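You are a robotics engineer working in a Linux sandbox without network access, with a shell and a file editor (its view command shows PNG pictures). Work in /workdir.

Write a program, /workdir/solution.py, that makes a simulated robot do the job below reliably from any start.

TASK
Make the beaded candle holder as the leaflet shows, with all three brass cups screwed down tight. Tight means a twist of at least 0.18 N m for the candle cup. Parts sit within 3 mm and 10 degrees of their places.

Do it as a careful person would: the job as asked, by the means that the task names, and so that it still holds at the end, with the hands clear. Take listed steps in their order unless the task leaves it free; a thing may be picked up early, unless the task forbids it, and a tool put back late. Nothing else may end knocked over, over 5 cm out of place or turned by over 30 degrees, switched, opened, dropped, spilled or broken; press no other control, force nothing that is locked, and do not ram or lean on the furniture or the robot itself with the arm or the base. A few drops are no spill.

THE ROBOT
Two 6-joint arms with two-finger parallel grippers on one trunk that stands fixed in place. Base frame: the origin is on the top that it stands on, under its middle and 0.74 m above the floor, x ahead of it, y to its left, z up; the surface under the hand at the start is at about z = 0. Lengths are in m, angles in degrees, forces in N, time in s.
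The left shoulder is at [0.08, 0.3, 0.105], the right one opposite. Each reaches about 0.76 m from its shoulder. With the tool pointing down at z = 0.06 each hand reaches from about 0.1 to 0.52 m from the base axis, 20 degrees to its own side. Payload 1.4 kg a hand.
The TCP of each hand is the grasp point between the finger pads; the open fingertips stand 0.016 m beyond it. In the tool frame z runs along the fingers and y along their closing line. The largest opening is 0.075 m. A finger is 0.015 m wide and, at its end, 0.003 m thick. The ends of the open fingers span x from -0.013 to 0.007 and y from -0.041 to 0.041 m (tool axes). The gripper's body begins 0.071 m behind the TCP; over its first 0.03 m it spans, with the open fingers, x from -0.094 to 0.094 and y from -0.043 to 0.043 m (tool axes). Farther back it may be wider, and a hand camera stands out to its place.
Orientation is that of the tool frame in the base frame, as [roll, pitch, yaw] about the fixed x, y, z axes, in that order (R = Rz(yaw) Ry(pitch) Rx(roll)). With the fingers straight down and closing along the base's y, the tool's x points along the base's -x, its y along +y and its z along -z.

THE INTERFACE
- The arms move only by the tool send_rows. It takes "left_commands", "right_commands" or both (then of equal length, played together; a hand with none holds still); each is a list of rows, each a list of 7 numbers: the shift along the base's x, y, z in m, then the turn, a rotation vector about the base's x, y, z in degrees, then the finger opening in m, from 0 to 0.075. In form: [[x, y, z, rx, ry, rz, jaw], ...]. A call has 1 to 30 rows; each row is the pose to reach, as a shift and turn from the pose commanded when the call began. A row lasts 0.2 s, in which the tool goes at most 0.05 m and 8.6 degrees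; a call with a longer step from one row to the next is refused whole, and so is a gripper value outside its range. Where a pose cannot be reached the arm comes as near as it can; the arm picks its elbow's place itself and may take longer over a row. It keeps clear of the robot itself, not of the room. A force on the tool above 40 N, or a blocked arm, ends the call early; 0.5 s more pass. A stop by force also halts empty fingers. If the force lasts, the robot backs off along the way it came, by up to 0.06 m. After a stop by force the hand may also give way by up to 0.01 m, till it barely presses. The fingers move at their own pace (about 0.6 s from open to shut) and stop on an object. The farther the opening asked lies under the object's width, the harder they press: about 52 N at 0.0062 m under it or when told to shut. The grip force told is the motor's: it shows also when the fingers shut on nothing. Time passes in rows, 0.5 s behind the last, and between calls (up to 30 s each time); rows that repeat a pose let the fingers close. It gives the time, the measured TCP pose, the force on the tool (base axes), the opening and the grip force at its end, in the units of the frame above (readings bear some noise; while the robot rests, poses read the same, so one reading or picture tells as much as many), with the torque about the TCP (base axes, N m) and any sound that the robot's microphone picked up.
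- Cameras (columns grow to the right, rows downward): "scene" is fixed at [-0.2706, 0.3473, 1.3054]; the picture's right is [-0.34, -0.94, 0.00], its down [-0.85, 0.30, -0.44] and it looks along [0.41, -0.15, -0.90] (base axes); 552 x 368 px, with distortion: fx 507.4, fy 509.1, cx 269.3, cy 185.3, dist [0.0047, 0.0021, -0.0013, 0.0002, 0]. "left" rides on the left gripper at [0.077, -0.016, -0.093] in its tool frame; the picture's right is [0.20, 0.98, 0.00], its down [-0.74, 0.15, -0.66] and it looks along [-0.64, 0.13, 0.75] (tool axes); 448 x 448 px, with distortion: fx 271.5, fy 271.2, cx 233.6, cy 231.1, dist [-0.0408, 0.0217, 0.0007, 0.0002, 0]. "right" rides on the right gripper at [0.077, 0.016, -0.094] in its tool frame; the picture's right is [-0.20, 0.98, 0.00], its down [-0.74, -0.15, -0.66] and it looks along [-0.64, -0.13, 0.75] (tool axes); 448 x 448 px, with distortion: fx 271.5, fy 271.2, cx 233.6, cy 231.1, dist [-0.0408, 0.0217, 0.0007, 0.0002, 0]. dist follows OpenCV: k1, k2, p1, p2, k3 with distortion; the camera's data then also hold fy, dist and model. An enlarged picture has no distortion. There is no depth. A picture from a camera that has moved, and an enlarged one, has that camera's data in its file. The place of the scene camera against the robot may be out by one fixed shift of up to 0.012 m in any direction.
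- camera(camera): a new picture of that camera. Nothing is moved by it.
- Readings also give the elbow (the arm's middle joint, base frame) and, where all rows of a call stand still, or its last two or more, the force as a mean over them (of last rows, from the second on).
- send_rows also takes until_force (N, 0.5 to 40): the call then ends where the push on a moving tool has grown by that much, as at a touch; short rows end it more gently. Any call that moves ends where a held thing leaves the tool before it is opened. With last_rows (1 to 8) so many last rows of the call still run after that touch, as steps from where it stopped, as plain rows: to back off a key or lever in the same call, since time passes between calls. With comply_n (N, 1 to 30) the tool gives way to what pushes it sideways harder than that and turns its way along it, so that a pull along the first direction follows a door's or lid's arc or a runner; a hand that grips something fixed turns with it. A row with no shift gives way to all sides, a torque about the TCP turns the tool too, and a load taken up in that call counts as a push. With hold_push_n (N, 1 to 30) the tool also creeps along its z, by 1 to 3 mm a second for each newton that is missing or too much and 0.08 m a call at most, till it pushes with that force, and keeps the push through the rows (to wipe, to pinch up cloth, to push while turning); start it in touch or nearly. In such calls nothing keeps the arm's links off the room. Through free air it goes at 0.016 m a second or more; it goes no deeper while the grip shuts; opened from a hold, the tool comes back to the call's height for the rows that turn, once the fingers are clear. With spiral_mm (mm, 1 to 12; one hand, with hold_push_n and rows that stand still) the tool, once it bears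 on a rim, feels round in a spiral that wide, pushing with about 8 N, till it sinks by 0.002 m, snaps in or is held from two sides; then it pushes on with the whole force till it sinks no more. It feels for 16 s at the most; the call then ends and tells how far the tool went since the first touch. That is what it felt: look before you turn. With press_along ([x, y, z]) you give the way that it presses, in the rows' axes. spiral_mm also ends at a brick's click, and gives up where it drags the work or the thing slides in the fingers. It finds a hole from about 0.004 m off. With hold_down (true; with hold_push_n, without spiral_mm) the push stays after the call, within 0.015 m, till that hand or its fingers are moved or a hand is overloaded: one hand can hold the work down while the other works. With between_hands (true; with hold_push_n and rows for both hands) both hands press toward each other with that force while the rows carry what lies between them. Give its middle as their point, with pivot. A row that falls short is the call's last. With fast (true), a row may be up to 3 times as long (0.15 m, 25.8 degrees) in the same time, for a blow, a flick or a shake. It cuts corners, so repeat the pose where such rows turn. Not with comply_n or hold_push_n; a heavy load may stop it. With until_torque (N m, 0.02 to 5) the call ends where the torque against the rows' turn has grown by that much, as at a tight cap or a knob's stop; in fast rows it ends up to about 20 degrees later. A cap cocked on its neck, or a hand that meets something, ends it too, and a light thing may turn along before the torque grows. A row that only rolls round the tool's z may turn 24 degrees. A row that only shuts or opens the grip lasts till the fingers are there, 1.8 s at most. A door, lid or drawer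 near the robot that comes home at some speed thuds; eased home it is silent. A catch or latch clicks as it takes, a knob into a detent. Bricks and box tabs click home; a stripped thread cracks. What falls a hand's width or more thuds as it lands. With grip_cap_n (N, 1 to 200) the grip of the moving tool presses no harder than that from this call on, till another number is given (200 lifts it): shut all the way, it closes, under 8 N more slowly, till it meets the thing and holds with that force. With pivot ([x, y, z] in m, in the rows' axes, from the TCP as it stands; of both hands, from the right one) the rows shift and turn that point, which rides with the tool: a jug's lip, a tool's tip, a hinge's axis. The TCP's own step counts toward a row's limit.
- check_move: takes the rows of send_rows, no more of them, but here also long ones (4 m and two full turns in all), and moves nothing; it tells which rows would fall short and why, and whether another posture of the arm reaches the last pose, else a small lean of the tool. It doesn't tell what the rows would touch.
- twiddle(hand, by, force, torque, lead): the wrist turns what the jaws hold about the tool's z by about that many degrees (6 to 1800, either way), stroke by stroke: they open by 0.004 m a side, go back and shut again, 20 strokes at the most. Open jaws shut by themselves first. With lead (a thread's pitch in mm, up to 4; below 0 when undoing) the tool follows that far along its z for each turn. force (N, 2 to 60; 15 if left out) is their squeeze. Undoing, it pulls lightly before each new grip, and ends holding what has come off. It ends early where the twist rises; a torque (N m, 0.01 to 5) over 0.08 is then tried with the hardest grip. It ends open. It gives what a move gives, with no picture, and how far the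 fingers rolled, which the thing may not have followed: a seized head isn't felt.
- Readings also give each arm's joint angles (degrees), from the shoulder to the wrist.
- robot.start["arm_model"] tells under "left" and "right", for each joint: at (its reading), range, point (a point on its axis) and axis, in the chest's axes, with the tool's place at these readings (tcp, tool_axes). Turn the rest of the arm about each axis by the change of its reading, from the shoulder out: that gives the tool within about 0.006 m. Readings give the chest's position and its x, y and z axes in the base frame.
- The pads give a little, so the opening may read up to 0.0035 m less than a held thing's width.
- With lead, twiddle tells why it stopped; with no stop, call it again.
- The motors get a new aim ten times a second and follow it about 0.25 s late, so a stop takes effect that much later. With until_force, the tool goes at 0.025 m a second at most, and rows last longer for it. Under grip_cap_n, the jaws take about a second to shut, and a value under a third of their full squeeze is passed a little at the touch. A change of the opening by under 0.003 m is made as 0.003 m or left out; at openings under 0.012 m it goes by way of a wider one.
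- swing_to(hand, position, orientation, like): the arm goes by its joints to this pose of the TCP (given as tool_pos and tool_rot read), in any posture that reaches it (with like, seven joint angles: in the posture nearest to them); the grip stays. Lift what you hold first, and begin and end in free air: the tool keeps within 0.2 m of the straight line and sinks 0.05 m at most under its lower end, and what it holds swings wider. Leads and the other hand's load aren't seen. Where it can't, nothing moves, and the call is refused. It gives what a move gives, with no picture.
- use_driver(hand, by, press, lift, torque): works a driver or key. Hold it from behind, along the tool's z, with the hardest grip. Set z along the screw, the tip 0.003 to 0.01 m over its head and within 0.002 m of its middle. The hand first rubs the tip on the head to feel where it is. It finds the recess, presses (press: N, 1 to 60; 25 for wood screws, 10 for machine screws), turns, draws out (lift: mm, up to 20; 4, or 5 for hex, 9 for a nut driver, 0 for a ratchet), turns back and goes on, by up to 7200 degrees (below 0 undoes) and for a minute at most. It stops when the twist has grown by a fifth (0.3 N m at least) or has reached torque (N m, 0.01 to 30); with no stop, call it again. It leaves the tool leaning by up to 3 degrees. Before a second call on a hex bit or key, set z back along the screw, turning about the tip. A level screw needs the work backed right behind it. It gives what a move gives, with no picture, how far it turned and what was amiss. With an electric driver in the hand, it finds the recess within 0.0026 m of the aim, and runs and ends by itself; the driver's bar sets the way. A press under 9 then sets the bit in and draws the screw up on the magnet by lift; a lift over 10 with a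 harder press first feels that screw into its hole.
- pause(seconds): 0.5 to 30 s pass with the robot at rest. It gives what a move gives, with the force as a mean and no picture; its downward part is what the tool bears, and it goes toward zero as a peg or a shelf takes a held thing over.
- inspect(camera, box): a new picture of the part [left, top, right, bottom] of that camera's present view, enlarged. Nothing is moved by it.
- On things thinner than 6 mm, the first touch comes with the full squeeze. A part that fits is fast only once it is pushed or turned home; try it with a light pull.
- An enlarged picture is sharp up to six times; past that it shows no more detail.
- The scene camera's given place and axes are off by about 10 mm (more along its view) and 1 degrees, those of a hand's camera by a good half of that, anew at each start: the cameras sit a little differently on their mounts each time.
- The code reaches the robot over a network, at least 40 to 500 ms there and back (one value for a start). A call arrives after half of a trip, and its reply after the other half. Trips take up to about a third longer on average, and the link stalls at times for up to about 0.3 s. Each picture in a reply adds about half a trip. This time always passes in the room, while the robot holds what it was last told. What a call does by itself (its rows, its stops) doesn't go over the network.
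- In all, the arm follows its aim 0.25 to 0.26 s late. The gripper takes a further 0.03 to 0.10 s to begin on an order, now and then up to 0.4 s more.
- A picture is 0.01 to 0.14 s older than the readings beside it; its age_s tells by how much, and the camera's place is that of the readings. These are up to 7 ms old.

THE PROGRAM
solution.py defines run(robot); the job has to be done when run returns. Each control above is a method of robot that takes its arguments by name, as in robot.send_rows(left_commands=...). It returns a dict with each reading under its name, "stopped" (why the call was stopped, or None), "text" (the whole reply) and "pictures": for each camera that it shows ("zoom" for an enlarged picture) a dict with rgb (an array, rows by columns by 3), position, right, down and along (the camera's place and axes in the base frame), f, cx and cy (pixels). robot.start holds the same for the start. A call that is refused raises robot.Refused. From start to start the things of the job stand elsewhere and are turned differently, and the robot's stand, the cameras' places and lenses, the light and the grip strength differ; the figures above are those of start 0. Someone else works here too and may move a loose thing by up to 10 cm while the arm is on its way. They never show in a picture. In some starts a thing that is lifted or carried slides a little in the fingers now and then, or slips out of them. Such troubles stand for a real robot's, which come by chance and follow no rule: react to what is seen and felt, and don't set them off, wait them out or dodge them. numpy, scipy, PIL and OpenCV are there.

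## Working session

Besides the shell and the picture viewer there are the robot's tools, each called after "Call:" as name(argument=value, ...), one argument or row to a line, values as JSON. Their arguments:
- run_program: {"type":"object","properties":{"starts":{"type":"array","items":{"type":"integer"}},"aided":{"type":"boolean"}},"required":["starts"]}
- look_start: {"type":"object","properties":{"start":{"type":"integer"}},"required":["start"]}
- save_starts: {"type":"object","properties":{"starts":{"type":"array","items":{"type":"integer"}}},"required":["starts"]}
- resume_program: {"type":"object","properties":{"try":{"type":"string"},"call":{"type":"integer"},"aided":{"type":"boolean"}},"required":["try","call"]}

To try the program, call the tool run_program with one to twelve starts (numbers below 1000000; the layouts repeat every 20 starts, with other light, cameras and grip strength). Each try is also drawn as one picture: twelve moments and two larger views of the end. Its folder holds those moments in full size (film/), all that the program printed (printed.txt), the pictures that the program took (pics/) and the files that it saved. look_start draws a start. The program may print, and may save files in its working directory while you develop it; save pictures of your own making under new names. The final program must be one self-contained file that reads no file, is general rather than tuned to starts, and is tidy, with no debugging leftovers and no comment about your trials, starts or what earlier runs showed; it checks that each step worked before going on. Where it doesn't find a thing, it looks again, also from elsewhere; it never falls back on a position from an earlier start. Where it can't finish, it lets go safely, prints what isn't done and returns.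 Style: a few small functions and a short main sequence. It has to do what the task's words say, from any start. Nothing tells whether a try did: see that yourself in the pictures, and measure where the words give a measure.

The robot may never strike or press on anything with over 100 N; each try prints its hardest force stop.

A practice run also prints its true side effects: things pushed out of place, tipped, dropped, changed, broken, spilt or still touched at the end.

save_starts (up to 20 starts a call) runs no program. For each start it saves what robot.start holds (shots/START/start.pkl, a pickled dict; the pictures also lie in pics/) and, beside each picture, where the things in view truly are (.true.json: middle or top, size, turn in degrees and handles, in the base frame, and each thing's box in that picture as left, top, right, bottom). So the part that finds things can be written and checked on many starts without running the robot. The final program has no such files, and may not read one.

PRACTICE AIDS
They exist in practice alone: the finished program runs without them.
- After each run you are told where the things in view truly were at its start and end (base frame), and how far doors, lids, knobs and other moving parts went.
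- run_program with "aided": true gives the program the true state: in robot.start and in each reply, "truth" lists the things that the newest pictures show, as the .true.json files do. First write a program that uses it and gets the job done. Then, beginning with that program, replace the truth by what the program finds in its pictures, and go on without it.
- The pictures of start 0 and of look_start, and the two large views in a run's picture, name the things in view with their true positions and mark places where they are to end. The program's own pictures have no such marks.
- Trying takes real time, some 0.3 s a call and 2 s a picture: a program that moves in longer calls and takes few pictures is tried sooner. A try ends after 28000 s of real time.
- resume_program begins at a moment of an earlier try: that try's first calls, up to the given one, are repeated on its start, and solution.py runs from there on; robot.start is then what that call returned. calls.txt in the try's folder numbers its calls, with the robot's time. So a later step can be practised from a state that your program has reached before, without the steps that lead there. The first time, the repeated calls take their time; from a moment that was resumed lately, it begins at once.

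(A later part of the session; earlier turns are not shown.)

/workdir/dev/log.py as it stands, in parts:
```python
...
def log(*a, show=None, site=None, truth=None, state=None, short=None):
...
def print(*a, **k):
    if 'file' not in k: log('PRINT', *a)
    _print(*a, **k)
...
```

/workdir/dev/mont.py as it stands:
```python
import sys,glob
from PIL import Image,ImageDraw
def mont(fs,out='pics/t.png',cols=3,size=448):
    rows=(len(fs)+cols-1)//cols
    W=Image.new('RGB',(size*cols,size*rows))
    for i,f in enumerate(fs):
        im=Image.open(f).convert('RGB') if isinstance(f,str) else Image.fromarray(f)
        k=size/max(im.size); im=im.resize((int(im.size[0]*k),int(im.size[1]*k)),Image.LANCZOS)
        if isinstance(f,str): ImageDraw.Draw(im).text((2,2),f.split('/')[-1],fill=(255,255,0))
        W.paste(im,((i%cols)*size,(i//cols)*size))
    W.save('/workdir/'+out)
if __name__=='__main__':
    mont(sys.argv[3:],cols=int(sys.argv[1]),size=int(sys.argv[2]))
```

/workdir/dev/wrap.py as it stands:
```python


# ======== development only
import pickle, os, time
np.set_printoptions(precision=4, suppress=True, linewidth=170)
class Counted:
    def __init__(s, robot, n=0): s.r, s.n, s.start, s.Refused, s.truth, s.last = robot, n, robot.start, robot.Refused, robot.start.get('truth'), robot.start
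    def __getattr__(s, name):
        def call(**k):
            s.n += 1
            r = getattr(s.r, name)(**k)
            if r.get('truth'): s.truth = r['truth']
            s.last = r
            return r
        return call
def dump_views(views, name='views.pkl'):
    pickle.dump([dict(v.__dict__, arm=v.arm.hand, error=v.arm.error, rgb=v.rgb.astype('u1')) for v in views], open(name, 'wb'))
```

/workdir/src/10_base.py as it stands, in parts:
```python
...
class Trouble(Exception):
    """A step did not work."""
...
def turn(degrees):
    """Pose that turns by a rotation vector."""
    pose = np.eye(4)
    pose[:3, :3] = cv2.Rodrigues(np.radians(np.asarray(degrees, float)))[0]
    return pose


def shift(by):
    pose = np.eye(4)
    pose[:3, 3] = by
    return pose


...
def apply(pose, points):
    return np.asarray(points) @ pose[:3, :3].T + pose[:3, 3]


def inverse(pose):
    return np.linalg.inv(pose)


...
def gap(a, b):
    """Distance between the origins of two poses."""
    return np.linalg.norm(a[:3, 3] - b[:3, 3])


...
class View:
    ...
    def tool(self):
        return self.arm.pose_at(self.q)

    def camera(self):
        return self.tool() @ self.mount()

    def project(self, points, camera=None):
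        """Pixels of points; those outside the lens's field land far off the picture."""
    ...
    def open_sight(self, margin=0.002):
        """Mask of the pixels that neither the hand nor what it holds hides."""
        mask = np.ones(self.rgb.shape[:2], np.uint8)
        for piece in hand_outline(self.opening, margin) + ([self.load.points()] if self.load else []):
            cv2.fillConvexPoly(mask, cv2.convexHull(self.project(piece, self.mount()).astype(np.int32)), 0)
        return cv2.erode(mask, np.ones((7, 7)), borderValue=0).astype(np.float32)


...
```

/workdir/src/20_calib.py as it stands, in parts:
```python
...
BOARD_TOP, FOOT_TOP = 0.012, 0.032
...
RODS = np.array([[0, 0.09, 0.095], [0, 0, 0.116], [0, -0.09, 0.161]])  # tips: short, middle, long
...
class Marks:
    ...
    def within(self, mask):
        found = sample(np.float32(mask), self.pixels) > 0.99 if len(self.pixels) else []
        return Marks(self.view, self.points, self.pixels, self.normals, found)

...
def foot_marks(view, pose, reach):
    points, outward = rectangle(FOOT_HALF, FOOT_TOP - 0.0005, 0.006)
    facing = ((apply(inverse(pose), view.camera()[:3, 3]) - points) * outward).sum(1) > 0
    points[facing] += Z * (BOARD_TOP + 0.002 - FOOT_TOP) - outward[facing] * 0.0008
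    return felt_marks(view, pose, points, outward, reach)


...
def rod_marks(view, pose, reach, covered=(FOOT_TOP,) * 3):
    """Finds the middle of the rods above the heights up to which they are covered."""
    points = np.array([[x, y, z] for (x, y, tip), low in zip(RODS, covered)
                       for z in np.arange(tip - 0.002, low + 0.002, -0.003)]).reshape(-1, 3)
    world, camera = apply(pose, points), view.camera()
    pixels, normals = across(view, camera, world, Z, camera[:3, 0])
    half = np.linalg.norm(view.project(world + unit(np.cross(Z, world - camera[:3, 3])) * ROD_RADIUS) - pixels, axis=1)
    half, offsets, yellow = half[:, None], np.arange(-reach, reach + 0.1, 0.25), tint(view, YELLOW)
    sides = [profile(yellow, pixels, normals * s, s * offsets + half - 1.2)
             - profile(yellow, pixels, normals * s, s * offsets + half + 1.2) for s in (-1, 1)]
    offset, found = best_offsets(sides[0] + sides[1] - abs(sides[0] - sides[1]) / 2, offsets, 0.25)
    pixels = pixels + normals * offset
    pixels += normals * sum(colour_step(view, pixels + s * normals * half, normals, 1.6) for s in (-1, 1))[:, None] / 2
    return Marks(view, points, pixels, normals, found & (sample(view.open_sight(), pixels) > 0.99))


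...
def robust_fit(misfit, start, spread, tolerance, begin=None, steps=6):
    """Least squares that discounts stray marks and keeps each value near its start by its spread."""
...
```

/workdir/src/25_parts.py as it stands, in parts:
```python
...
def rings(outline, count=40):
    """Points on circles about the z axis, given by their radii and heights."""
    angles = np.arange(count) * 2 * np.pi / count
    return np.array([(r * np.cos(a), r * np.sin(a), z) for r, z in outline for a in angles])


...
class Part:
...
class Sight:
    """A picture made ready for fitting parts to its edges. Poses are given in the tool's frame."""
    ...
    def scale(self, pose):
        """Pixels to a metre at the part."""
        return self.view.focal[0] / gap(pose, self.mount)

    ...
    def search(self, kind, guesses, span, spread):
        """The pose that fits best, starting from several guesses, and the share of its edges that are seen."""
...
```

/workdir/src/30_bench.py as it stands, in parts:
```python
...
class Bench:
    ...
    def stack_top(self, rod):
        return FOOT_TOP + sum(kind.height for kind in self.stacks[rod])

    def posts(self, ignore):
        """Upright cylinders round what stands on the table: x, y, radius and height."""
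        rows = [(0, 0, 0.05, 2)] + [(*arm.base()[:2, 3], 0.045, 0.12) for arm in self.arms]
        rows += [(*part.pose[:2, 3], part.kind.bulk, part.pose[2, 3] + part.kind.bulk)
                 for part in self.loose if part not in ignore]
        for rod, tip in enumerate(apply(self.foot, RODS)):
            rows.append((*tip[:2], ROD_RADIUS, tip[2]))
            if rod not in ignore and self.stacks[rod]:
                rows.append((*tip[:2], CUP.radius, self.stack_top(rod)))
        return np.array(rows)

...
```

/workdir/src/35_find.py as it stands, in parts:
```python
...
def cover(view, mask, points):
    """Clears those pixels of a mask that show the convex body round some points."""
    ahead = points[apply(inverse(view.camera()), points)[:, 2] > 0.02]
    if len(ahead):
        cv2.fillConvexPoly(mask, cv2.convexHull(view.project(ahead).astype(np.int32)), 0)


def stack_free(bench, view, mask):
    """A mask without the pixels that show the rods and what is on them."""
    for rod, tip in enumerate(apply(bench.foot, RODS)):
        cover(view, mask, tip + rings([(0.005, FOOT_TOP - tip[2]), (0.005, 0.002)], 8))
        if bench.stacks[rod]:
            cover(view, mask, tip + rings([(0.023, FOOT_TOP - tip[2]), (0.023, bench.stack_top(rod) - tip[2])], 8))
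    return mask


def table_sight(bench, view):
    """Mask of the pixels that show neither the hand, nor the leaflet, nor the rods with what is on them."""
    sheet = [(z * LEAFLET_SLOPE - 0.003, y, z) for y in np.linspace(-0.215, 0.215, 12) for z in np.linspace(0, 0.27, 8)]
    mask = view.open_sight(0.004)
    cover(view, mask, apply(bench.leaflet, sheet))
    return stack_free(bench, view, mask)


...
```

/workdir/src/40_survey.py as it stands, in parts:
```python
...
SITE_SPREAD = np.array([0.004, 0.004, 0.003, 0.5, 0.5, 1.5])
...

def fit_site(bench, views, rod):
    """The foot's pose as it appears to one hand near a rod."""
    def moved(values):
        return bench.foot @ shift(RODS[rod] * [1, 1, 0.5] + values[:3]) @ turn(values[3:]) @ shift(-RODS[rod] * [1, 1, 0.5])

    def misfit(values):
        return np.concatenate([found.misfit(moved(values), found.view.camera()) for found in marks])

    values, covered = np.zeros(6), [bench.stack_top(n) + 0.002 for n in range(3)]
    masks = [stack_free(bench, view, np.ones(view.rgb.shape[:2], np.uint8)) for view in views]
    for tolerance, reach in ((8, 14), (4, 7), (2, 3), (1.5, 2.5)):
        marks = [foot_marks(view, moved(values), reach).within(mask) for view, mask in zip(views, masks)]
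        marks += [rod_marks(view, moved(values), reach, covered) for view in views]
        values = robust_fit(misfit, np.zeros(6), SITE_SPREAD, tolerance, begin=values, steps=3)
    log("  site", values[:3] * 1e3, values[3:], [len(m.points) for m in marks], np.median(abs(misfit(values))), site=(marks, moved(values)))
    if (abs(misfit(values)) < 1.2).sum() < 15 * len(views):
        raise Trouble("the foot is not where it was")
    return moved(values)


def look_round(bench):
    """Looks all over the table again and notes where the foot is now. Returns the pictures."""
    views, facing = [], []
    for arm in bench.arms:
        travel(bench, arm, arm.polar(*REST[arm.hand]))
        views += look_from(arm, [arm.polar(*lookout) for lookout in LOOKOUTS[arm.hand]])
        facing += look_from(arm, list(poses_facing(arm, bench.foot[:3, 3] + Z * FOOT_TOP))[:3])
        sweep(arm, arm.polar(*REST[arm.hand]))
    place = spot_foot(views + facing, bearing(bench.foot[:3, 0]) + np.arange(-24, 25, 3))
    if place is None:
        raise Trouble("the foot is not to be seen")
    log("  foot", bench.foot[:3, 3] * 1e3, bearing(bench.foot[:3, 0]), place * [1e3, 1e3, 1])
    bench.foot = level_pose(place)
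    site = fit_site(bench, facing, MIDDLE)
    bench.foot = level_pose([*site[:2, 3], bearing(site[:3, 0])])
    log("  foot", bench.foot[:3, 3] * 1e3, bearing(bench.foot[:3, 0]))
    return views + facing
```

Call:
resume_program(
  try="025_start6",
  call=554,
  aided=true,
)

```text
start 6: the program ran to its end; ended at 1948 s after 504 calls; force stops 0; side effects: none; picture: runs/026_start6/film.png
truly, at the start (base frame, m): large bead middle [0.231, -0.008, 0.029], turned 60.0 degrees; small bead middle [0.154, 0.565, 0.011], turned -131.0 degrees; large bead middle [0.333, 0.44, 0.029], turned 177.0 degrees; disc bead middle [0.316, -0.122, 0.008], turned -58.0 degrees; round bead middle [0.139, 0.138, 0.013], turned -8.0 degrees; large bead middle [0.504, -0.167, 0.017], turned -5.0 degrees; round bead middle [0.194, 0.101, 0.025], turned 68.0 degrees; disc bead middle [0.335, 0.577, 0.008], turned -179.0 degrees; faceted bead middle [0.15, 0.419, 0.012], turned -134.0 degrees; small bead middle [0.234, 0.17, 0.023], turned -112.0 degrees; candle cup middle [0.394, 0.35, 0.03], turned -146.0 degrees; candle cup middle [0.306, 0.026, 0.03], turned -152.0 degrees; candle cup middle [0.396, 0.064, 0.03], turned 24.0 degrees; slate foot middle [0.305, 0.235, 0.086], turned -90.0 degrees; candle board middle [0.305, 0.235, 0.006], turned -90.0 degrees; polish bottle middle [0.195, -0.41, 0.041], turned -90.0 degrees
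truly, at the end (base frame, m): large bead middle [0.305, 0.324, 0.048], turned 152.0 degrees; round bead middle [0.305, 0.235, 0.094], turned 10.0 degrees; round bead middle [0.305, 0.145, 0.078], turned 87.0 degrees; disc bead middle [0.305, 0.145, 0.099], turned 109.0 degrees; faceted bead middle [0.306, 0.145, 0.119], turned -167.0 degrees; small bead middle [0.306, 0.145, 0.142], turned -143.0 degrees; candle cup middle [0.306, 0.325, 0.104], turned -129.0 degrees; candle cup middle [0.305, 0.235, 0.125], turned -143.0 degrees; candle cup middle [0.208, 0.158, 0.03], turned 29.0 degrees; slate foot middle [0.305, 0.235, 0.086], turned -90.0 degrees; candle board middle [0.305, 0.235, 0.006], turned -90.0 degrees; polish bottle middle [0.195, -0.41, 0.041], turned -90.0 degrees; care kit leaflet middle [0.414, -0.465, 0.133], turned -90.0 degrees; candle holder leaflet middle [0.581, 0.278, 0.133], turned -90.0 degrees
Trouble: the foot is not where it was
Trouble: the foot is not where it was
Trouble: the foot is not where it was
Trouble: the foot is not where it was
Trouble: the foot is not where it was
Trouble: the foot is not where it was
Trouble: the foot is not where it was
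Trouble: the foot is not where it was
Not done: the candle cup could not be put on
```

```bash
cd /workdir && grep -v "  load" runs/026_start6/log.txt | cut -c1-200 | head -70; ls runs/026_start6/site*
```

```text
556 STEP candle cup 1
560   find candle cup [4.9 0.1 2.6] 0.47 0.90
560 pick candle cup left [296.9 26.1 30.1] 2.52 25.47 4.21
566   lower [0.3 0.7 1.5] [0.1 0.6 0.6] 
572   site [0.9 -0.7 1.7] [-0.1 -0.0 0.1] [31, 2] 0.14
576   site [0.7 -0.7 1.7] [-0.1 -0.1 -0.0] [31, 24, 2, 3] 0.19
579   aligned [-0.1 0.5 -0.6] TRUE [-1.0 1.0 7.0] 2 -114.00
580   lower [1.1 -0.1 2.7] [1.6 -0.3 1.0] 
581   lower [0.6 -0.4 1.2] [-0.3 -0.6 0.9] 
582   bottom [1.2 0.0 -6.0] TRUE [0.0 0.0 -4.0] 3 -115.00
583   stroke 59.89 [4.0 20.0 2.0] [-0.3 -1.9 -1.4] 0.0260 [0.3 -1.5 -2.1]  TRUE [0.0 0.0 -5.0] 0 -176.00
594   twists inf [1.0 2.0 4.0 3.0 6.0 0.0 1.0 6.0] TRUE [0.0 0.0 -5.0] 0 -176.00
599   stroke 180.14 [10.0 -15.0 4.0] [-1.4 -0.6 -0.3] 0.0255 [-0.8 1.2 -0.3]  TRUE [0.0 0.0 -6.0] 0 69.00
603   stroke 299.12 [12.0 -20.0 11.0] [-3.6 -0.6 0.1] 0.0260 [-0.3 0.2 1.2]  TRUE [0.0 0.0 -6.0] 0 -47.00
608   stroke 418.11 [7.0 -6.0 2.0] [-2.0 -0.5 -0.5] 0.0265 [-0.7 1.3 -1.2]  TRUE [0.0 0.0 -6.0] 0 -165.00
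614   stroke 537.67 [6.0 -11.0 2.0] [-1.6 0.1 -0.2] 0.0255 [-0.5 0.4 1.1]  TRUE [0.0 0.0 -7.0] 0 72.00
619   stroke 656.66 [-2.0 18.0 6.0] [-1.0 -0.3 0.0] 0.0255 [-1.2 1.7 0.4]  TRUE [0.0 0.0 -7.0] 0 -38.00
624   stroke 776.06 [7.0 -7.0 4.0] [-2.9 1.1 0.6] 0.0257 [-0.6 0.7 0.6]  TRUE [0.0 0.0 -7.0] 0 -151.00
630   stroke 895.44 [7.0 8.0 3.0] [-1.1 -1.0 -3.6] 0.0265 [-0.6 0.3 -1.0]  TRUE [0.0 0.0 -8.0] 0 92.00
636   stroke 1014.57 [-1.0 13.0 5.0] [-1.5 -0.6 0.4] 0.0262 [-0.9 1.8 -1.4]  TRUE [0.0 0.0 -8.0] 0 -29.00
640   stroke 1134.39 [-3.0 9.0 4.0] [-1.1 0.5 -0.4] 0.0255 [-0.4 -0.4 1.4]  TRUE [0.0 0.0 -8.0] 0 -147.00
645   stroke 1253.90 [3.0 7.0 7.0] [0.0 -1.3 1.5] 0.0260 [-0.6 0.7 -0.1]  TRUE [0.0 0.0 -8.0] 0 97.00
649   stroke 1372.79 [7.0 15.0 3.0] [-1.5 -0.2 0.4] 0.0265 [-0.4 0.6 -0.7]  TRUE [0.0 0.0 -9.0] 0 -21.00
654   stroke 1470.51 [10.0 -2.0 -8.0] [1.3 0.2 1.0] 0.0255 [-0.9 0.9 0.3] stopped in row 17 (left hand): the torque grew by  TRUE [0.0 0.0 -9.0] 0 -123.00
666   twists 0.33 [17.0 21.0 31.0 33.0 28.0 18.0 22.0 15.0] TRUE [0.0 0.0 -9.0] 0 -135.00
673   twists 0.33 [25.0 42.0 48.0] TRUE [0.0 0.0 -9.0] 0 -143.00
678   site [0.7 -0.9 1.5] [0.0 -0.0 -0.1] [32, 0] 0.11
679   find candle cup [1.1 0.2 -0.4] 0.34 0.83
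679 SEEN candle cup 1 [1.1 0.2 -0.4]
679 STEP candle cup 2
682   find candle cup [6.4 -1.2 2.9] 0.49 0.90
682 pick candle cup left [388.4 64.8 30.1] 2.87 30.45 15.21
688   lower [0.3 -0.3 0.8] [-1.1 -0.4 0.0] 
694   site [1.5 -1.3 1.2] [-0.1 -0.0 0.3] [11, 1] 0.14
694 PRINT Trouble: the foot is not where it was
699   lower [-1.0 -0.3 0.9] [-0.8 -0.2 -0.3] 
699 stand [198.9 159.8 32.3] 0.54
749   foot [294.2 237.6 0.0] 0.0718 [296.0 236.0 0.1]
749   site [-0.9 1.1 -0.4] [-0.4 -0.1 -0.3] [73, 66, 75, 38, 62, 44, 1, 0, 0, 1, 0, 1] 0.39
749   foot [295.3 236.7 0.0] -0.26
752   site [-0.3 -0.5 -0.0] [0.0 -0.0 0.0] [0, 1] 0.0541
752 PRINT Trouble: the foot is not where it was
800   foot [295.3 236.7 0.0] -0.26 [296.0 236.0 -0.3]
800   site [-0.8 1.3 -0.6] [-0.4 -0.4 -0.1] [75, 65, 74, 40, 61, 44, 0, 0, 0, 1, 0, 1] 0.41
800   foot [295.6 236.9 0.0] -0.33
803   site [-0.1 -0.2 0.0] [0.0 -0.0 -0.0] [0, 1] 0.0155
803 PRINT Trouble: the foot is not where it was
851   foot [295.6 236.9 0.0] -0.33 [296.0 236.0 -0.3]
851   site [-0.8 1.1 -0.5] [-0.4 -0.1 0.1] [75, 63, 70, 39, 61, 45, 0, 0, 0, 1, 0, 1] 0.40
851   foot [295.4 236.7 0.0] -0.22
854   site [0.1 0.1 -0.0] [-0.0 0.0 0.0] [0, 1] 0.0103
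854 PRINT Trouble: the foot is not where it was
902   foot [295.4 236.7 0.0] -0.22 [296.0 236.0 -0.2]
902   site [-0.6 1.1 -0.9] [-0.4 -0.3 -0.0] [75, 62, 70, 38, 60, 43, 0, 0, 0, 1, 0, 1] 0.43
902   foot [295.7 236.7 0.0] -0.23
905   site [-0.7 -1.2 -0.0] [0.0 -0.0 0.0] [0, 1] 0.12
905 PRINT Trouble: the foot is not where it was
953   foot [295.7 236.7 0.0] -0.23 [296.0 236.0 -0.2]
953   site [-0.6 1.4 -0.8] [-0.5 -0.3 -0.1] [77, 67, 70, 39, 63, 46, 0, 0, 0, 1, 0, 1] 0.42
953   foot [295.6 236.9 0.0] -0.32
956   site [-0.7 -1.2 0.0] [0.0 -0.0 -0.0] [0, 1] 0.12
956 PRINT Trouble: the foot is not where it was
1004   foot [295.6 236.9 0.0] -0.32 [296.0 236.0 -0.3]
1004   site [-1.0 0.9 -0.2] [-0.3 -0.1 0.2] [75, 64, 72, 37, 61, 41, 0, 0, 0, 1, 0, 1] 0.39
1004   foot [295.1 236.6 0.0] -0.16
1007   site [-0.6 -1.1 0.0] [0.0 -0.0 -0.0] [0, 1] 0.11
1007 PRINT Trouble: the foot is not where it was
1055   foot [295.1 236.6 0.0] -0.16 [296.0 236.0 -0.2]
1055   site [-0.6 1.1 -0.7] [-0.4 -0.1 -0.1] [76, 66, 74, 40, 59, 42, 0, 0, 0, 1, 0, 1] 0.46
1055   foot [295.5 236.7 0.0] -0.22
runs/026_start6/site_0572.jpg
runs/026_start6/site_0576.jpg
runs/026_start6/site_0678.jpg
runs/026_start6/site_0694.jpg
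runs/026_start6/site_0749.jpg
runs/026_start6/site_0752.jpg
runs/026_start6/site_0800.jpg
runs/026_start6/site_0803.jpg
runs/026_start6/site_0851.jpg
runs/026_start6/site_0854.jpg
runs/026_start6/site_0902.jpg
runs/026_start6/site_0905.jpg
runs/026_start6/site_0953.jpg
runs/026_start6/site_0956.jpg
runs/026_start6/site_1004.jpg
runs/026_start6/site_1007.jpg
runs/026_start6/site_1055.jpg
runs/026_start6/site_1058.jpg
```

```bash
cd /workdir && python dev/mont.py 3 448 runs/026_start6/site_0572.jpg runs/026_start6/site_0576.jpg runs/026_start6/site_0678.jpg runs/026_start6/site_0694.jpg runs/026_start6/site_0752.jpg runs/026_start6/site_0803.jpg
```

```text
(no output)
```

View /workdir/pics/t.png

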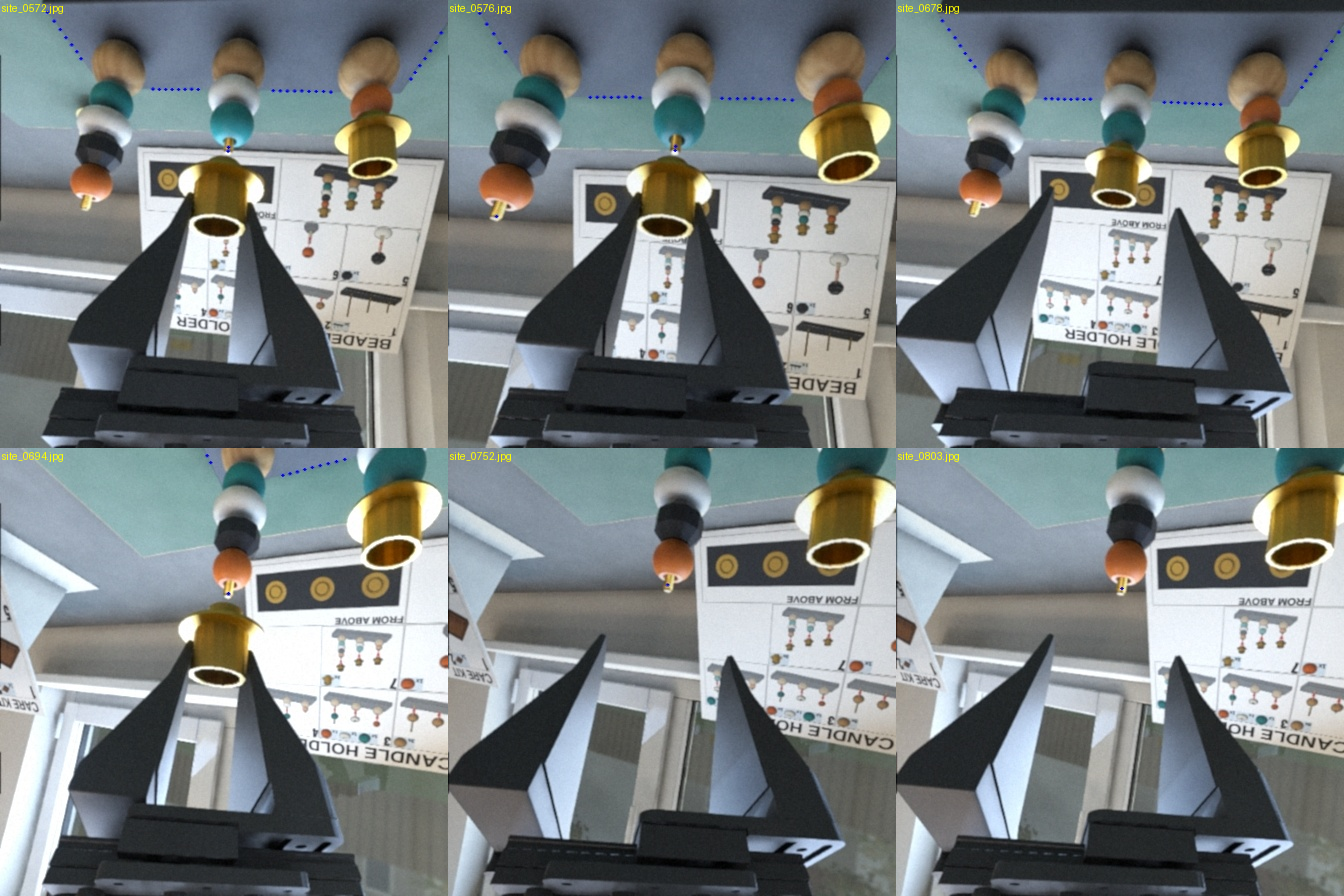

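```bash
cd /workdir && python - <<'EOF'
def sub(path, old, new):
    s=open(path).read(); assert s.count(old)==1,(path,old,s.count(old)); open(path,'w').write(s.replace(old,new))
s=open('src/40_survey.py').read()
a=s.index('def fit_site'); b=s.index('def look_round')
s=s[:a]+'''def site_marks(bench, sight, pose, reach):
    """Finds, within a reach in pixels, the rods, the parts on them and what these leave to be seen of the foot."""
    view, mask = sight.view, sight.view.open_sight()
    found = [rod_marks(view, pose, reach, [bench.stack_top(rod) for rod in range(len(RODS))])]
    for part in sorted(bench.stacked(), key=lambda part: gap(pose @ part.pose, view.camera())):
        if abs(view.project(apply(pose, part.pose[:3, 3])) - view.middle).max() < view.middle.max() * 1.1:
            seen = inverse(view.tool()) @ pose @ part.pose
            found.append(sight.marks(part.kind, seen, 0.6 * reach / sight.scale(seen)).within(mask))
            found[-1].points = apply(part.pose, found[-1].points)
            cover(view, mask, apply(pose @ part.pose, part.kind.points * 1.15))
    return found + [foot_marks(view, pose, reach).within(mask)]


def fit_site(bench, views, rod):
    """The foot's pose as it appears to one hand near a rod."""
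    def moved(values):
        return bench.foot @ shift(middle + values[:3]) @ turn(values[3:]) @ shift(-middle)

    def misfit(values):
        pose, cameras = moved(values), {view: view.camera() for view in views}
        return np.concatenate([found.misfit(pose, cameras[found.view]) for found in marks])

    values, middle, sights = np.zeros(6), RODS[rod] * [1, 1, 0.5], [Sight(view) for view in views]
    for tolerance, reach in ((8, 14), (4, 7), (2, 3), (1.5, 2.5)):
        marks = [found for sight in sights for found in site_marks(bench, sight, moved(values), reach)]
        values = robust_fit(misfit, np.zeros(6), SITE_SPREAD, tolerance, begin=values, steps=3)
    log("  site", values[:3] * 1e3, values[3:], len(misfit(values)), (abs(misfit(values)) < 0.7).sum(), np.median(abs(misfit(values))), site=(marks, moved(values)))
    if (abs(misfit(values)) < 0.7).sum() < 25 * len(views):
        raise Trouble("the foot is not where it was")
    return moved(values)


'''+s[b:]
open('src/40_survey.py','w').write(s)
sub('src/30_bench.py','''    def posts(self''','''    def stacked(self):
        """The parts on the rods, with their poses on the foot."""
        return [Part(kind, shift([x, y, FOOT_TOP + sum(k.height for k in stack[:n]) + kind.height / 2]))
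                for (x, y, _), stack in zip(RODS, self.stacks) for n, kind in enumerate(stack)]

    def posts(self''')
sub('src/35_find.py','''def stack_free(bench, view, mask):
    """A mask without the pixels that show the rods and what is on them."""
    for rod, tip in enumerate(apply(bench.foot, RODS)):
        cover(view, mask, tip + rings([(0.005, FOOT_TOP - tip[2]), (0.005, 0.002)], 8))
        if bench.stacks[rod]:
            cover(view, mask, tip + rings([(0.023, FOOT_TOP - tip[2]), (0.023, bench.stack_top(rod) - tip[2])], 8))
    return mask


''','')
sub('src/35_find.py','''    return stack_free(bench, view, mask)
''','''    for rod, tip in enumerate(apply(bench.foot, RODS)):
        cover(view, mask, tip + rings([(0.005, FOOT_TOP - tip[2]), (0.005, 0.002)], 8))
        if bench.stacks[rod]:
            cover(view, mask, tip + rings([(0.023, FOOT_TOP - tip[2]), (0.023, bench.stack_top(rod) - tip[2])], 8))
    return mask
''')
sub('src/20_calib.py','''    points = np.array([[x, y, z] for (x, y, tip), low in zip(RODS, covered)
                       for z in np.arange(tip - 0.002, low + 0.002, -0.003)]).reshape(-1, 3)
''','''    points = np.array([[x, y, z] for (x, y, tip), low in zip(RODS, covered)
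                       for z in np.arange(tip - 0.002, min(low + 0.002, tip - 0.003), -0.003)])
''')
EOF
dev/build.sh dev/wrap.py dev/log.py; echo "026_start6 679" > dev/resume.txt; ls runs/026_start6/state_*; sed -n 1,3p runs/026_start6/calls.txt; grep -n "^67[6-9]\|^68[01]" runs/026_start6/calls.txt | cut -c1-150
```

```text
runs/026_start6/state_556.pkl
runs/026_start6/state_679.pkl
1 2.0 s send_rows
2 4.4 s send_rows
3 6.5 s send_rows
676:676 1293.0 s send_rows
677:677 1296.0 s send_rows
678:678 1296.2 s camera
679:679 1296.6 s inspect
680:680 1298.8 s send_rows
681:681 1302.5 s send_rows
```

Call:
resume_program(
  try="026_start6",
  call=679,
  aided=true,
)

```text
start 6: the program ran to its end; ended at 1613 s after 137 calls; force stops 0; side effects: none; picture: runs/027_start6/film.png
truly, at the start (base frame, m): large bead middle [0.231, -0.008, 0.029], turned 60.0 degrees; small bead middle [0.154, 0.565, 0.011], turned -131.0 degrees; large bead middle [0.333, 0.44, 0.029], turned 177.0 degrees; disc bead middle [0.316, -0.122, 0.008], turned -58.0 degrees; round bead middle [0.139, 0.138, 0.013], turned -8.0 degrees; large bead middle [0.504, -0.167, 0.017], turned -5.0 degrees; round bead middle [0.194, 0.101, 0.025], turned 68.0 degrees; disc bead middle [0.335, 0.577, 0.008], turned -179.0 degrees; faceted bead middle [0.15, 0.419, 0.012], turned -134.0 degrees; small bead middle [0.234, 0.17, 0.023], turned -112.0 degrees; candle cup middle [0.394, 0.35, 0.03], turned -146.0 degrees; candle cup middle [0.306, 0.026, 0.03], turned -152.0 degrees; candle cup middle [0.396, 0.064, 0.03], turned 24.0 degrees; slate foot middle [0.305, 0.235, 0.086], turned -90.0 degrees; candle board middle [0.305, 0.235, 0.006], turned -90.0 degrees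; polish bottle middle [0.195, -0.41, 0.041], turned -90.0 degrees
truly, at the end (base frame, m): large bead middle [0.304, 0.235, 0.048], turned 126.0 degrees; large bead middle [0.305, 0.324, 0.048], turned 151.0 degrees; disc bead middle [0.305, 0.235, 0.073], turned -15.0 degrees; round bead middle [0.304, 0.235, 0.094], turned 10.0 degrees; large bead middle [0.303, 0.145, 0.048], turned 58.0 degrees; round bead middle [0.303, 0.145, 0.078], turned 86.0 degrees; disc bead middle [0.303, 0.145, 0.099], turned 107.0 degrees; faceted bead middle [0.304, 0.146, 0.119], turned -168.0 degrees; small bead middle [0.304, 0.145, 0.141], turned -144.0 degrees; candle cup middle [0.305, 0.325, 0.104], turned -130.0 degrees; candle cup middle [0.304, 0.235, 0.125], turned -143.0 degrees; candle cup middle [0.304, 0.145, 0.17], turned -20.0 degrees; polish bottle middle [0.195, -0.41, 0.041], turned -90.0 degrees; care kit leaflet middle [0.414, -0.465, 0.133], turned -90.0 degrees; slate foot middle [0.304, 0.235, 0.086], turned -90.0 degrees; candle board middle [0.305, 0.235, 0.006], turned -90.0 degrees
```

```bash
cd /workdir && cat runs/027_start6/log.txt | cut -c1-200 | head -70; python dev/mont.py 3 448 runs/027_start6/site_*.jpg
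```

```text
681 STEP candle cup 2
684   find candle cup [6.1 -1.2 3.0] 0.43 0.90
684 pick candle cup left [388.1 64.8 30.1] 2.93 30.41 15.24
690   lower [0.0 -0.2 1.1] [0.6 -0.1 -0.3] 
693   load [4.8 0.3 18.2] [0.8 0.3 0.8] 2.19 0.84 0.0260
696   load [5.1 0.3 18.1] [0.2 -0.0 -0.0] 0.13 0.83 0.0260
696   site [1.0 -1.1 1.8] [-0.6 0.1 -0.5] 470 292 0.53
699   site [0.9 -0.9 1.9] [-0.7 0.0 -0.3] 851 546 0.57
700   load [4.9 0.7 18.1] [-0.2 0.4 -0.1] 0.0933 0.86 0.0260
703   aligned [0.1 -0.1 0.2] TRUE [0.0 1.0 7.0] 2 12.00
704   lower [0.3 -0.3 1.5] [1.5 -0.4 1.2] 
705   load [5.8 0.2 17.3] [0.9 -0.4 -0.7] 1.26 0.84 0.0260
705   bottom [-0.9 0.0 -5.4] TRUE [-1.0 0.0 -5.0] 0 10.00
706   stroke 50.25 [1.0 -8.0 4.0] [-2.6 -1.2 -2.1] 0.0260 [-2.1 -1.3 -0.5]  TRUE [-1.0 0.0 -5.0] 0 -41.00
717   twists inf [3.0 3.0 4.0 5.0 4.0 2.0 -4.0 1.0] TRUE [-1.0 0.0 -5.0] 0 -41.00
722   stroke 150.76 [-5.0 -27.0 0.0] [-5.5 -0.6 -0.1] 0.0262 [-1.7 -2.0 -0.5]  TRUE [0.0 0.0 -6.0] 0 -142.00
727   stroke 252.16 [-5.0 -29.0 4.0] [-3.1 0.3 -0.1] 0.0262 [-0.7 -2.4 0.5]  TRUE [0.0 0.0 -6.0] 0 117.00
732   stroke 352.32 [9.0 -7.0 6.0] [-2.2 -1.4 0.4] 0.0257 [-1.9 -2.7 -0.2]  TRUE [0.0 0.0 -6.0] 0 18.00
737   stroke 453.14 [13.0 -30.0 8.0] [-2.9 -0.3 -0.5] 0.0255 [-1.6 -2.4 -0.1]  TRUE [0.0 0.0 -6.0] 0 -83.00
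741   stroke 554.21 [-9.0 -25.0 1.0] [-4.0 -0.8 -5.2] 0.0260 [-1.0 -3.3 0.3]  TRUE [0.0 0.0 -7.0] 0 174.00
747   stroke 653.83 [2.0 -22.0 5.0] [-1.4 -1.4 -3.1] 0.0262 [-0.3 -0.8 -0.8]  TRUE [0.0 0.0 -7.0] 1 73.00
752   stroke 754.46 [17.0 -22.0 4.0] [-2.3 -0.5 -0.8] 0.0262 [-1.9 -2.3 1.3]  TRUE [0.0 0.0 -7.0] 0 -27.00
758   stroke 855.31 [6.0 -25.0 -1.0] [-2.6 -1.5 -0.7] 0.0255 [-1.0 -3.7 -0.6]  TRUE [0.0 0.0 -7.0] 0 -121.00
763   stroke 955.87 [2.0 -6.0 4.0] [-2.7 -0.9 -0.4] 0.0257 [-2.0 -1.8 0.1]  TRUE [0.0 0.0 -8.0] 0 137.00
769   stroke 1056.03 [9.0 -34.0 5.0] [-3.3 -1.5 -5.5] 0.0262 [-0.8 -2.0 -0.4]  TRUE [0.0 0.0 -8.0] 0 36.00
774   stroke 1156.29 [-6.0 -26.0 5.0] [-2.8 -0.8 -0.1] 0.0262 [-1.1 -2.0 1.2]  TRUE [0.0 0.0 -8.0] 0 -64.00
779   stroke 1257.09 [16.0 -15.0 11.0] [-2.0 -3.5 1.1] 0.0260 [-1.9 -2.5 -1.6]  TRUE [0.0 0.0 -9.0] 0 -162.00
784   stroke 1357.60 [-1.0 -24.0 5.0] [-1.7 -0.9 -1.0] 0.0255 [-1.7 -2.5 -0.1]  TRUE [0.0 0.0 -9.0] 0 97.00
789   stroke 1441.29 [5.0 -14.0 -2.0] [0.4 -1.1 0.9] 0.0257 [-1.5 -2.3 0.3] stopped in row 15 (left hand): the torque grew by  TRUE [0.0 0.0 -9.0] 0 11.00
801   twists 0.33 [16.0 27.0 19.0 17.0 20.0 27.0 32.0 33.0] TRUE [-1.0 0.0 -9.0] 0 -11.00
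808   twists 0.33 [32.0 35.0 37.0] TRUE [0.0 0.0 -9.0] 0 -20.00
813   site [-0.8 -1.1 0.7] [-0.7 1.1 -1.2] 389 223 0.53
814   find candle cup [-1.5 -0.6 1.0] 2.56 0.79
814 SEEN candle cup 2 [-1.5 -0.6 1.0]
816 END 1612.50
```

View /workdir/pics/t.png

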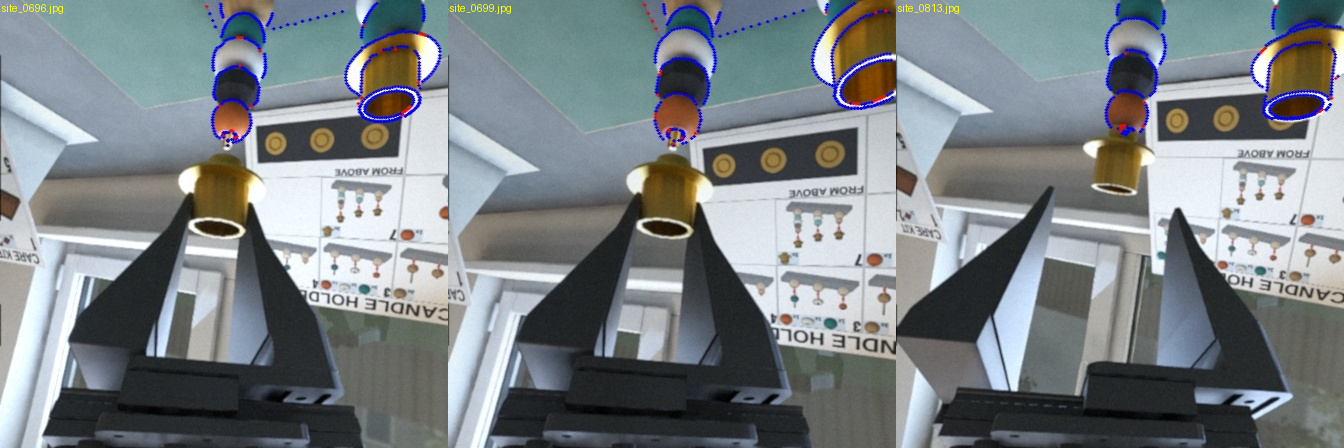

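```bash
cd /workdir && cat > dev/sum.py <<'EOF'
import sys,glob,re
for d in sorted(sum((glob.glob(f'/workdir/runs/{a}*') for a in sys.argv[1:]),[]),key=lambda d:(d.split('/')[-1][:3],int(d.split('start')[1]))):
    try: L=open(d+'/log.txt').read().split('\n')
    except FileNotFoundError: print(d,'no log');continue
    out=[];turn=''
    for l in L:
        w=l.split()
        if len(w)<2: continue
        if w[1]=='calibrated': out.append('cal '+' '.join(w[2:]))
        elif w[1]=='STEP': out.append('\n  %s %s%s:'%(w[0],w[3][:3] if w[2]=='candle' else w[2][:3],w[-1]) if w[2]=='candle' or not any('\n' in o for o in out) else '| %s%s:'%(w[2][:3],w[-1]))
        elif w[1]=='pick': out.append(w[4][0].upper()+'%.0f'%float(w[-2]))
        elif w[1]=='aligned':
            m=re.search(r'TRUE \[(\S+) (\S+) (\S+)\] (\d+)',l); out.append('a%.0f,%.0f/%s'%(float(m[1]),float(m[2]),m[4]) if m else 'a')
        elif w[1]=='stand': out.append('stand')
        elif w[1]=='PRINT': out.append('<<%s %s>>'%(w[0],' '.join(w[3:] if w[2]=='Trouble:' else w[2:])[:110]))
        elif w[1]=='stroke':
            turn=w[2]
            if 'stopped' in l: out.append('stop@%.0f'%float(turn))
        elif w[1]=='twists':
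            v=[float(x) for x in re.search(r'\[(.*?)\]',l)[1].split()]
            out.append('f%.0f±%.0f'%(sorted(v)[len(v)//2],(max(v)-min(v))/2) if w[2]=='inf' else 't['+' '.join('%.0f'%x for x in v)+']')
        elif w[1]=='SEEN': out.append('h%.1f'%float(w[-1].strip('[]')))
        elif w[1]=='END': out.append('\n  END %s calls %s s'%(w[0],w[2]))
        elif w[1] in('left','right') or 'sound' in l or 'heard' in l: out.append('{%s}'%l[:120])
    print(d.split('/')[-1],*out)
EOF
python dev/sum.py 025 027
```

```text
025_start6 cal 25 5 3745 0.34 
  68 lar0: L26 a0,-1/0 h1.3 | lar1: <<104 Trying again: the large bead is not where it was>> L26 a1,0/0 h0.7 | lar2: R31 a-1,-1/0 h0.4 | sma0: L24 a0,-1/0 h-0.4 | dis1: L26 a2,0/1 h1.4 | rou2: L25 a0,0/0 h0.8 | rou1: L25 a0,0/0 h0.2 | dis2: L26 a1,0/1 h2.6 | fac2: L25 a1,0/1 h1.5 | sma2: L40 a-1,0/3 h-0.0 
  440 cup0: L25 a0,-1/0 t[2 -3 7 7 6 -5 9 1] stop@1454 t[-6 15 24 28 29 39] h-0.3 
  554 cup1: L25 a-2,-1/2 t[6 8 2 3 5 5 -1 6] stop@1448 t[17 21 19 20 19 4 4 14] stop@1468 t[22 24 28 18 21 19 18 4] stop@1488 t[31 23 26 27 21 22 19 3] stop@1508 t[19 24 30 25 27 22 19 9] stop@1528 t[2 28 23 21 24 14 17 14] stop@1548 t[6 24 22 39 13 4 17 18] stop@1568 t[-3 32 25 25 35 26 18 18] stop@1588 t[3 20 25 25 27 24 17 19] stop@1696 t[0 11 23 25 25 17 20 20] t[2 5 27 19 26 15 21 17] t[-3 -4 1 -1 3 5 8 10] <<795 Trying again: the candle cup is not in the fingers>> <<801 Not done: the foot is not where it was>> 
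  END 801 calls None s
027_start6 
  681 cup2: L30 a0,1/2 f3±4 stop@1441 t[16 27 19 17 20 27 32 33] t[32 35 37] h1.0 
  END 816 calls 1612.50 s
```

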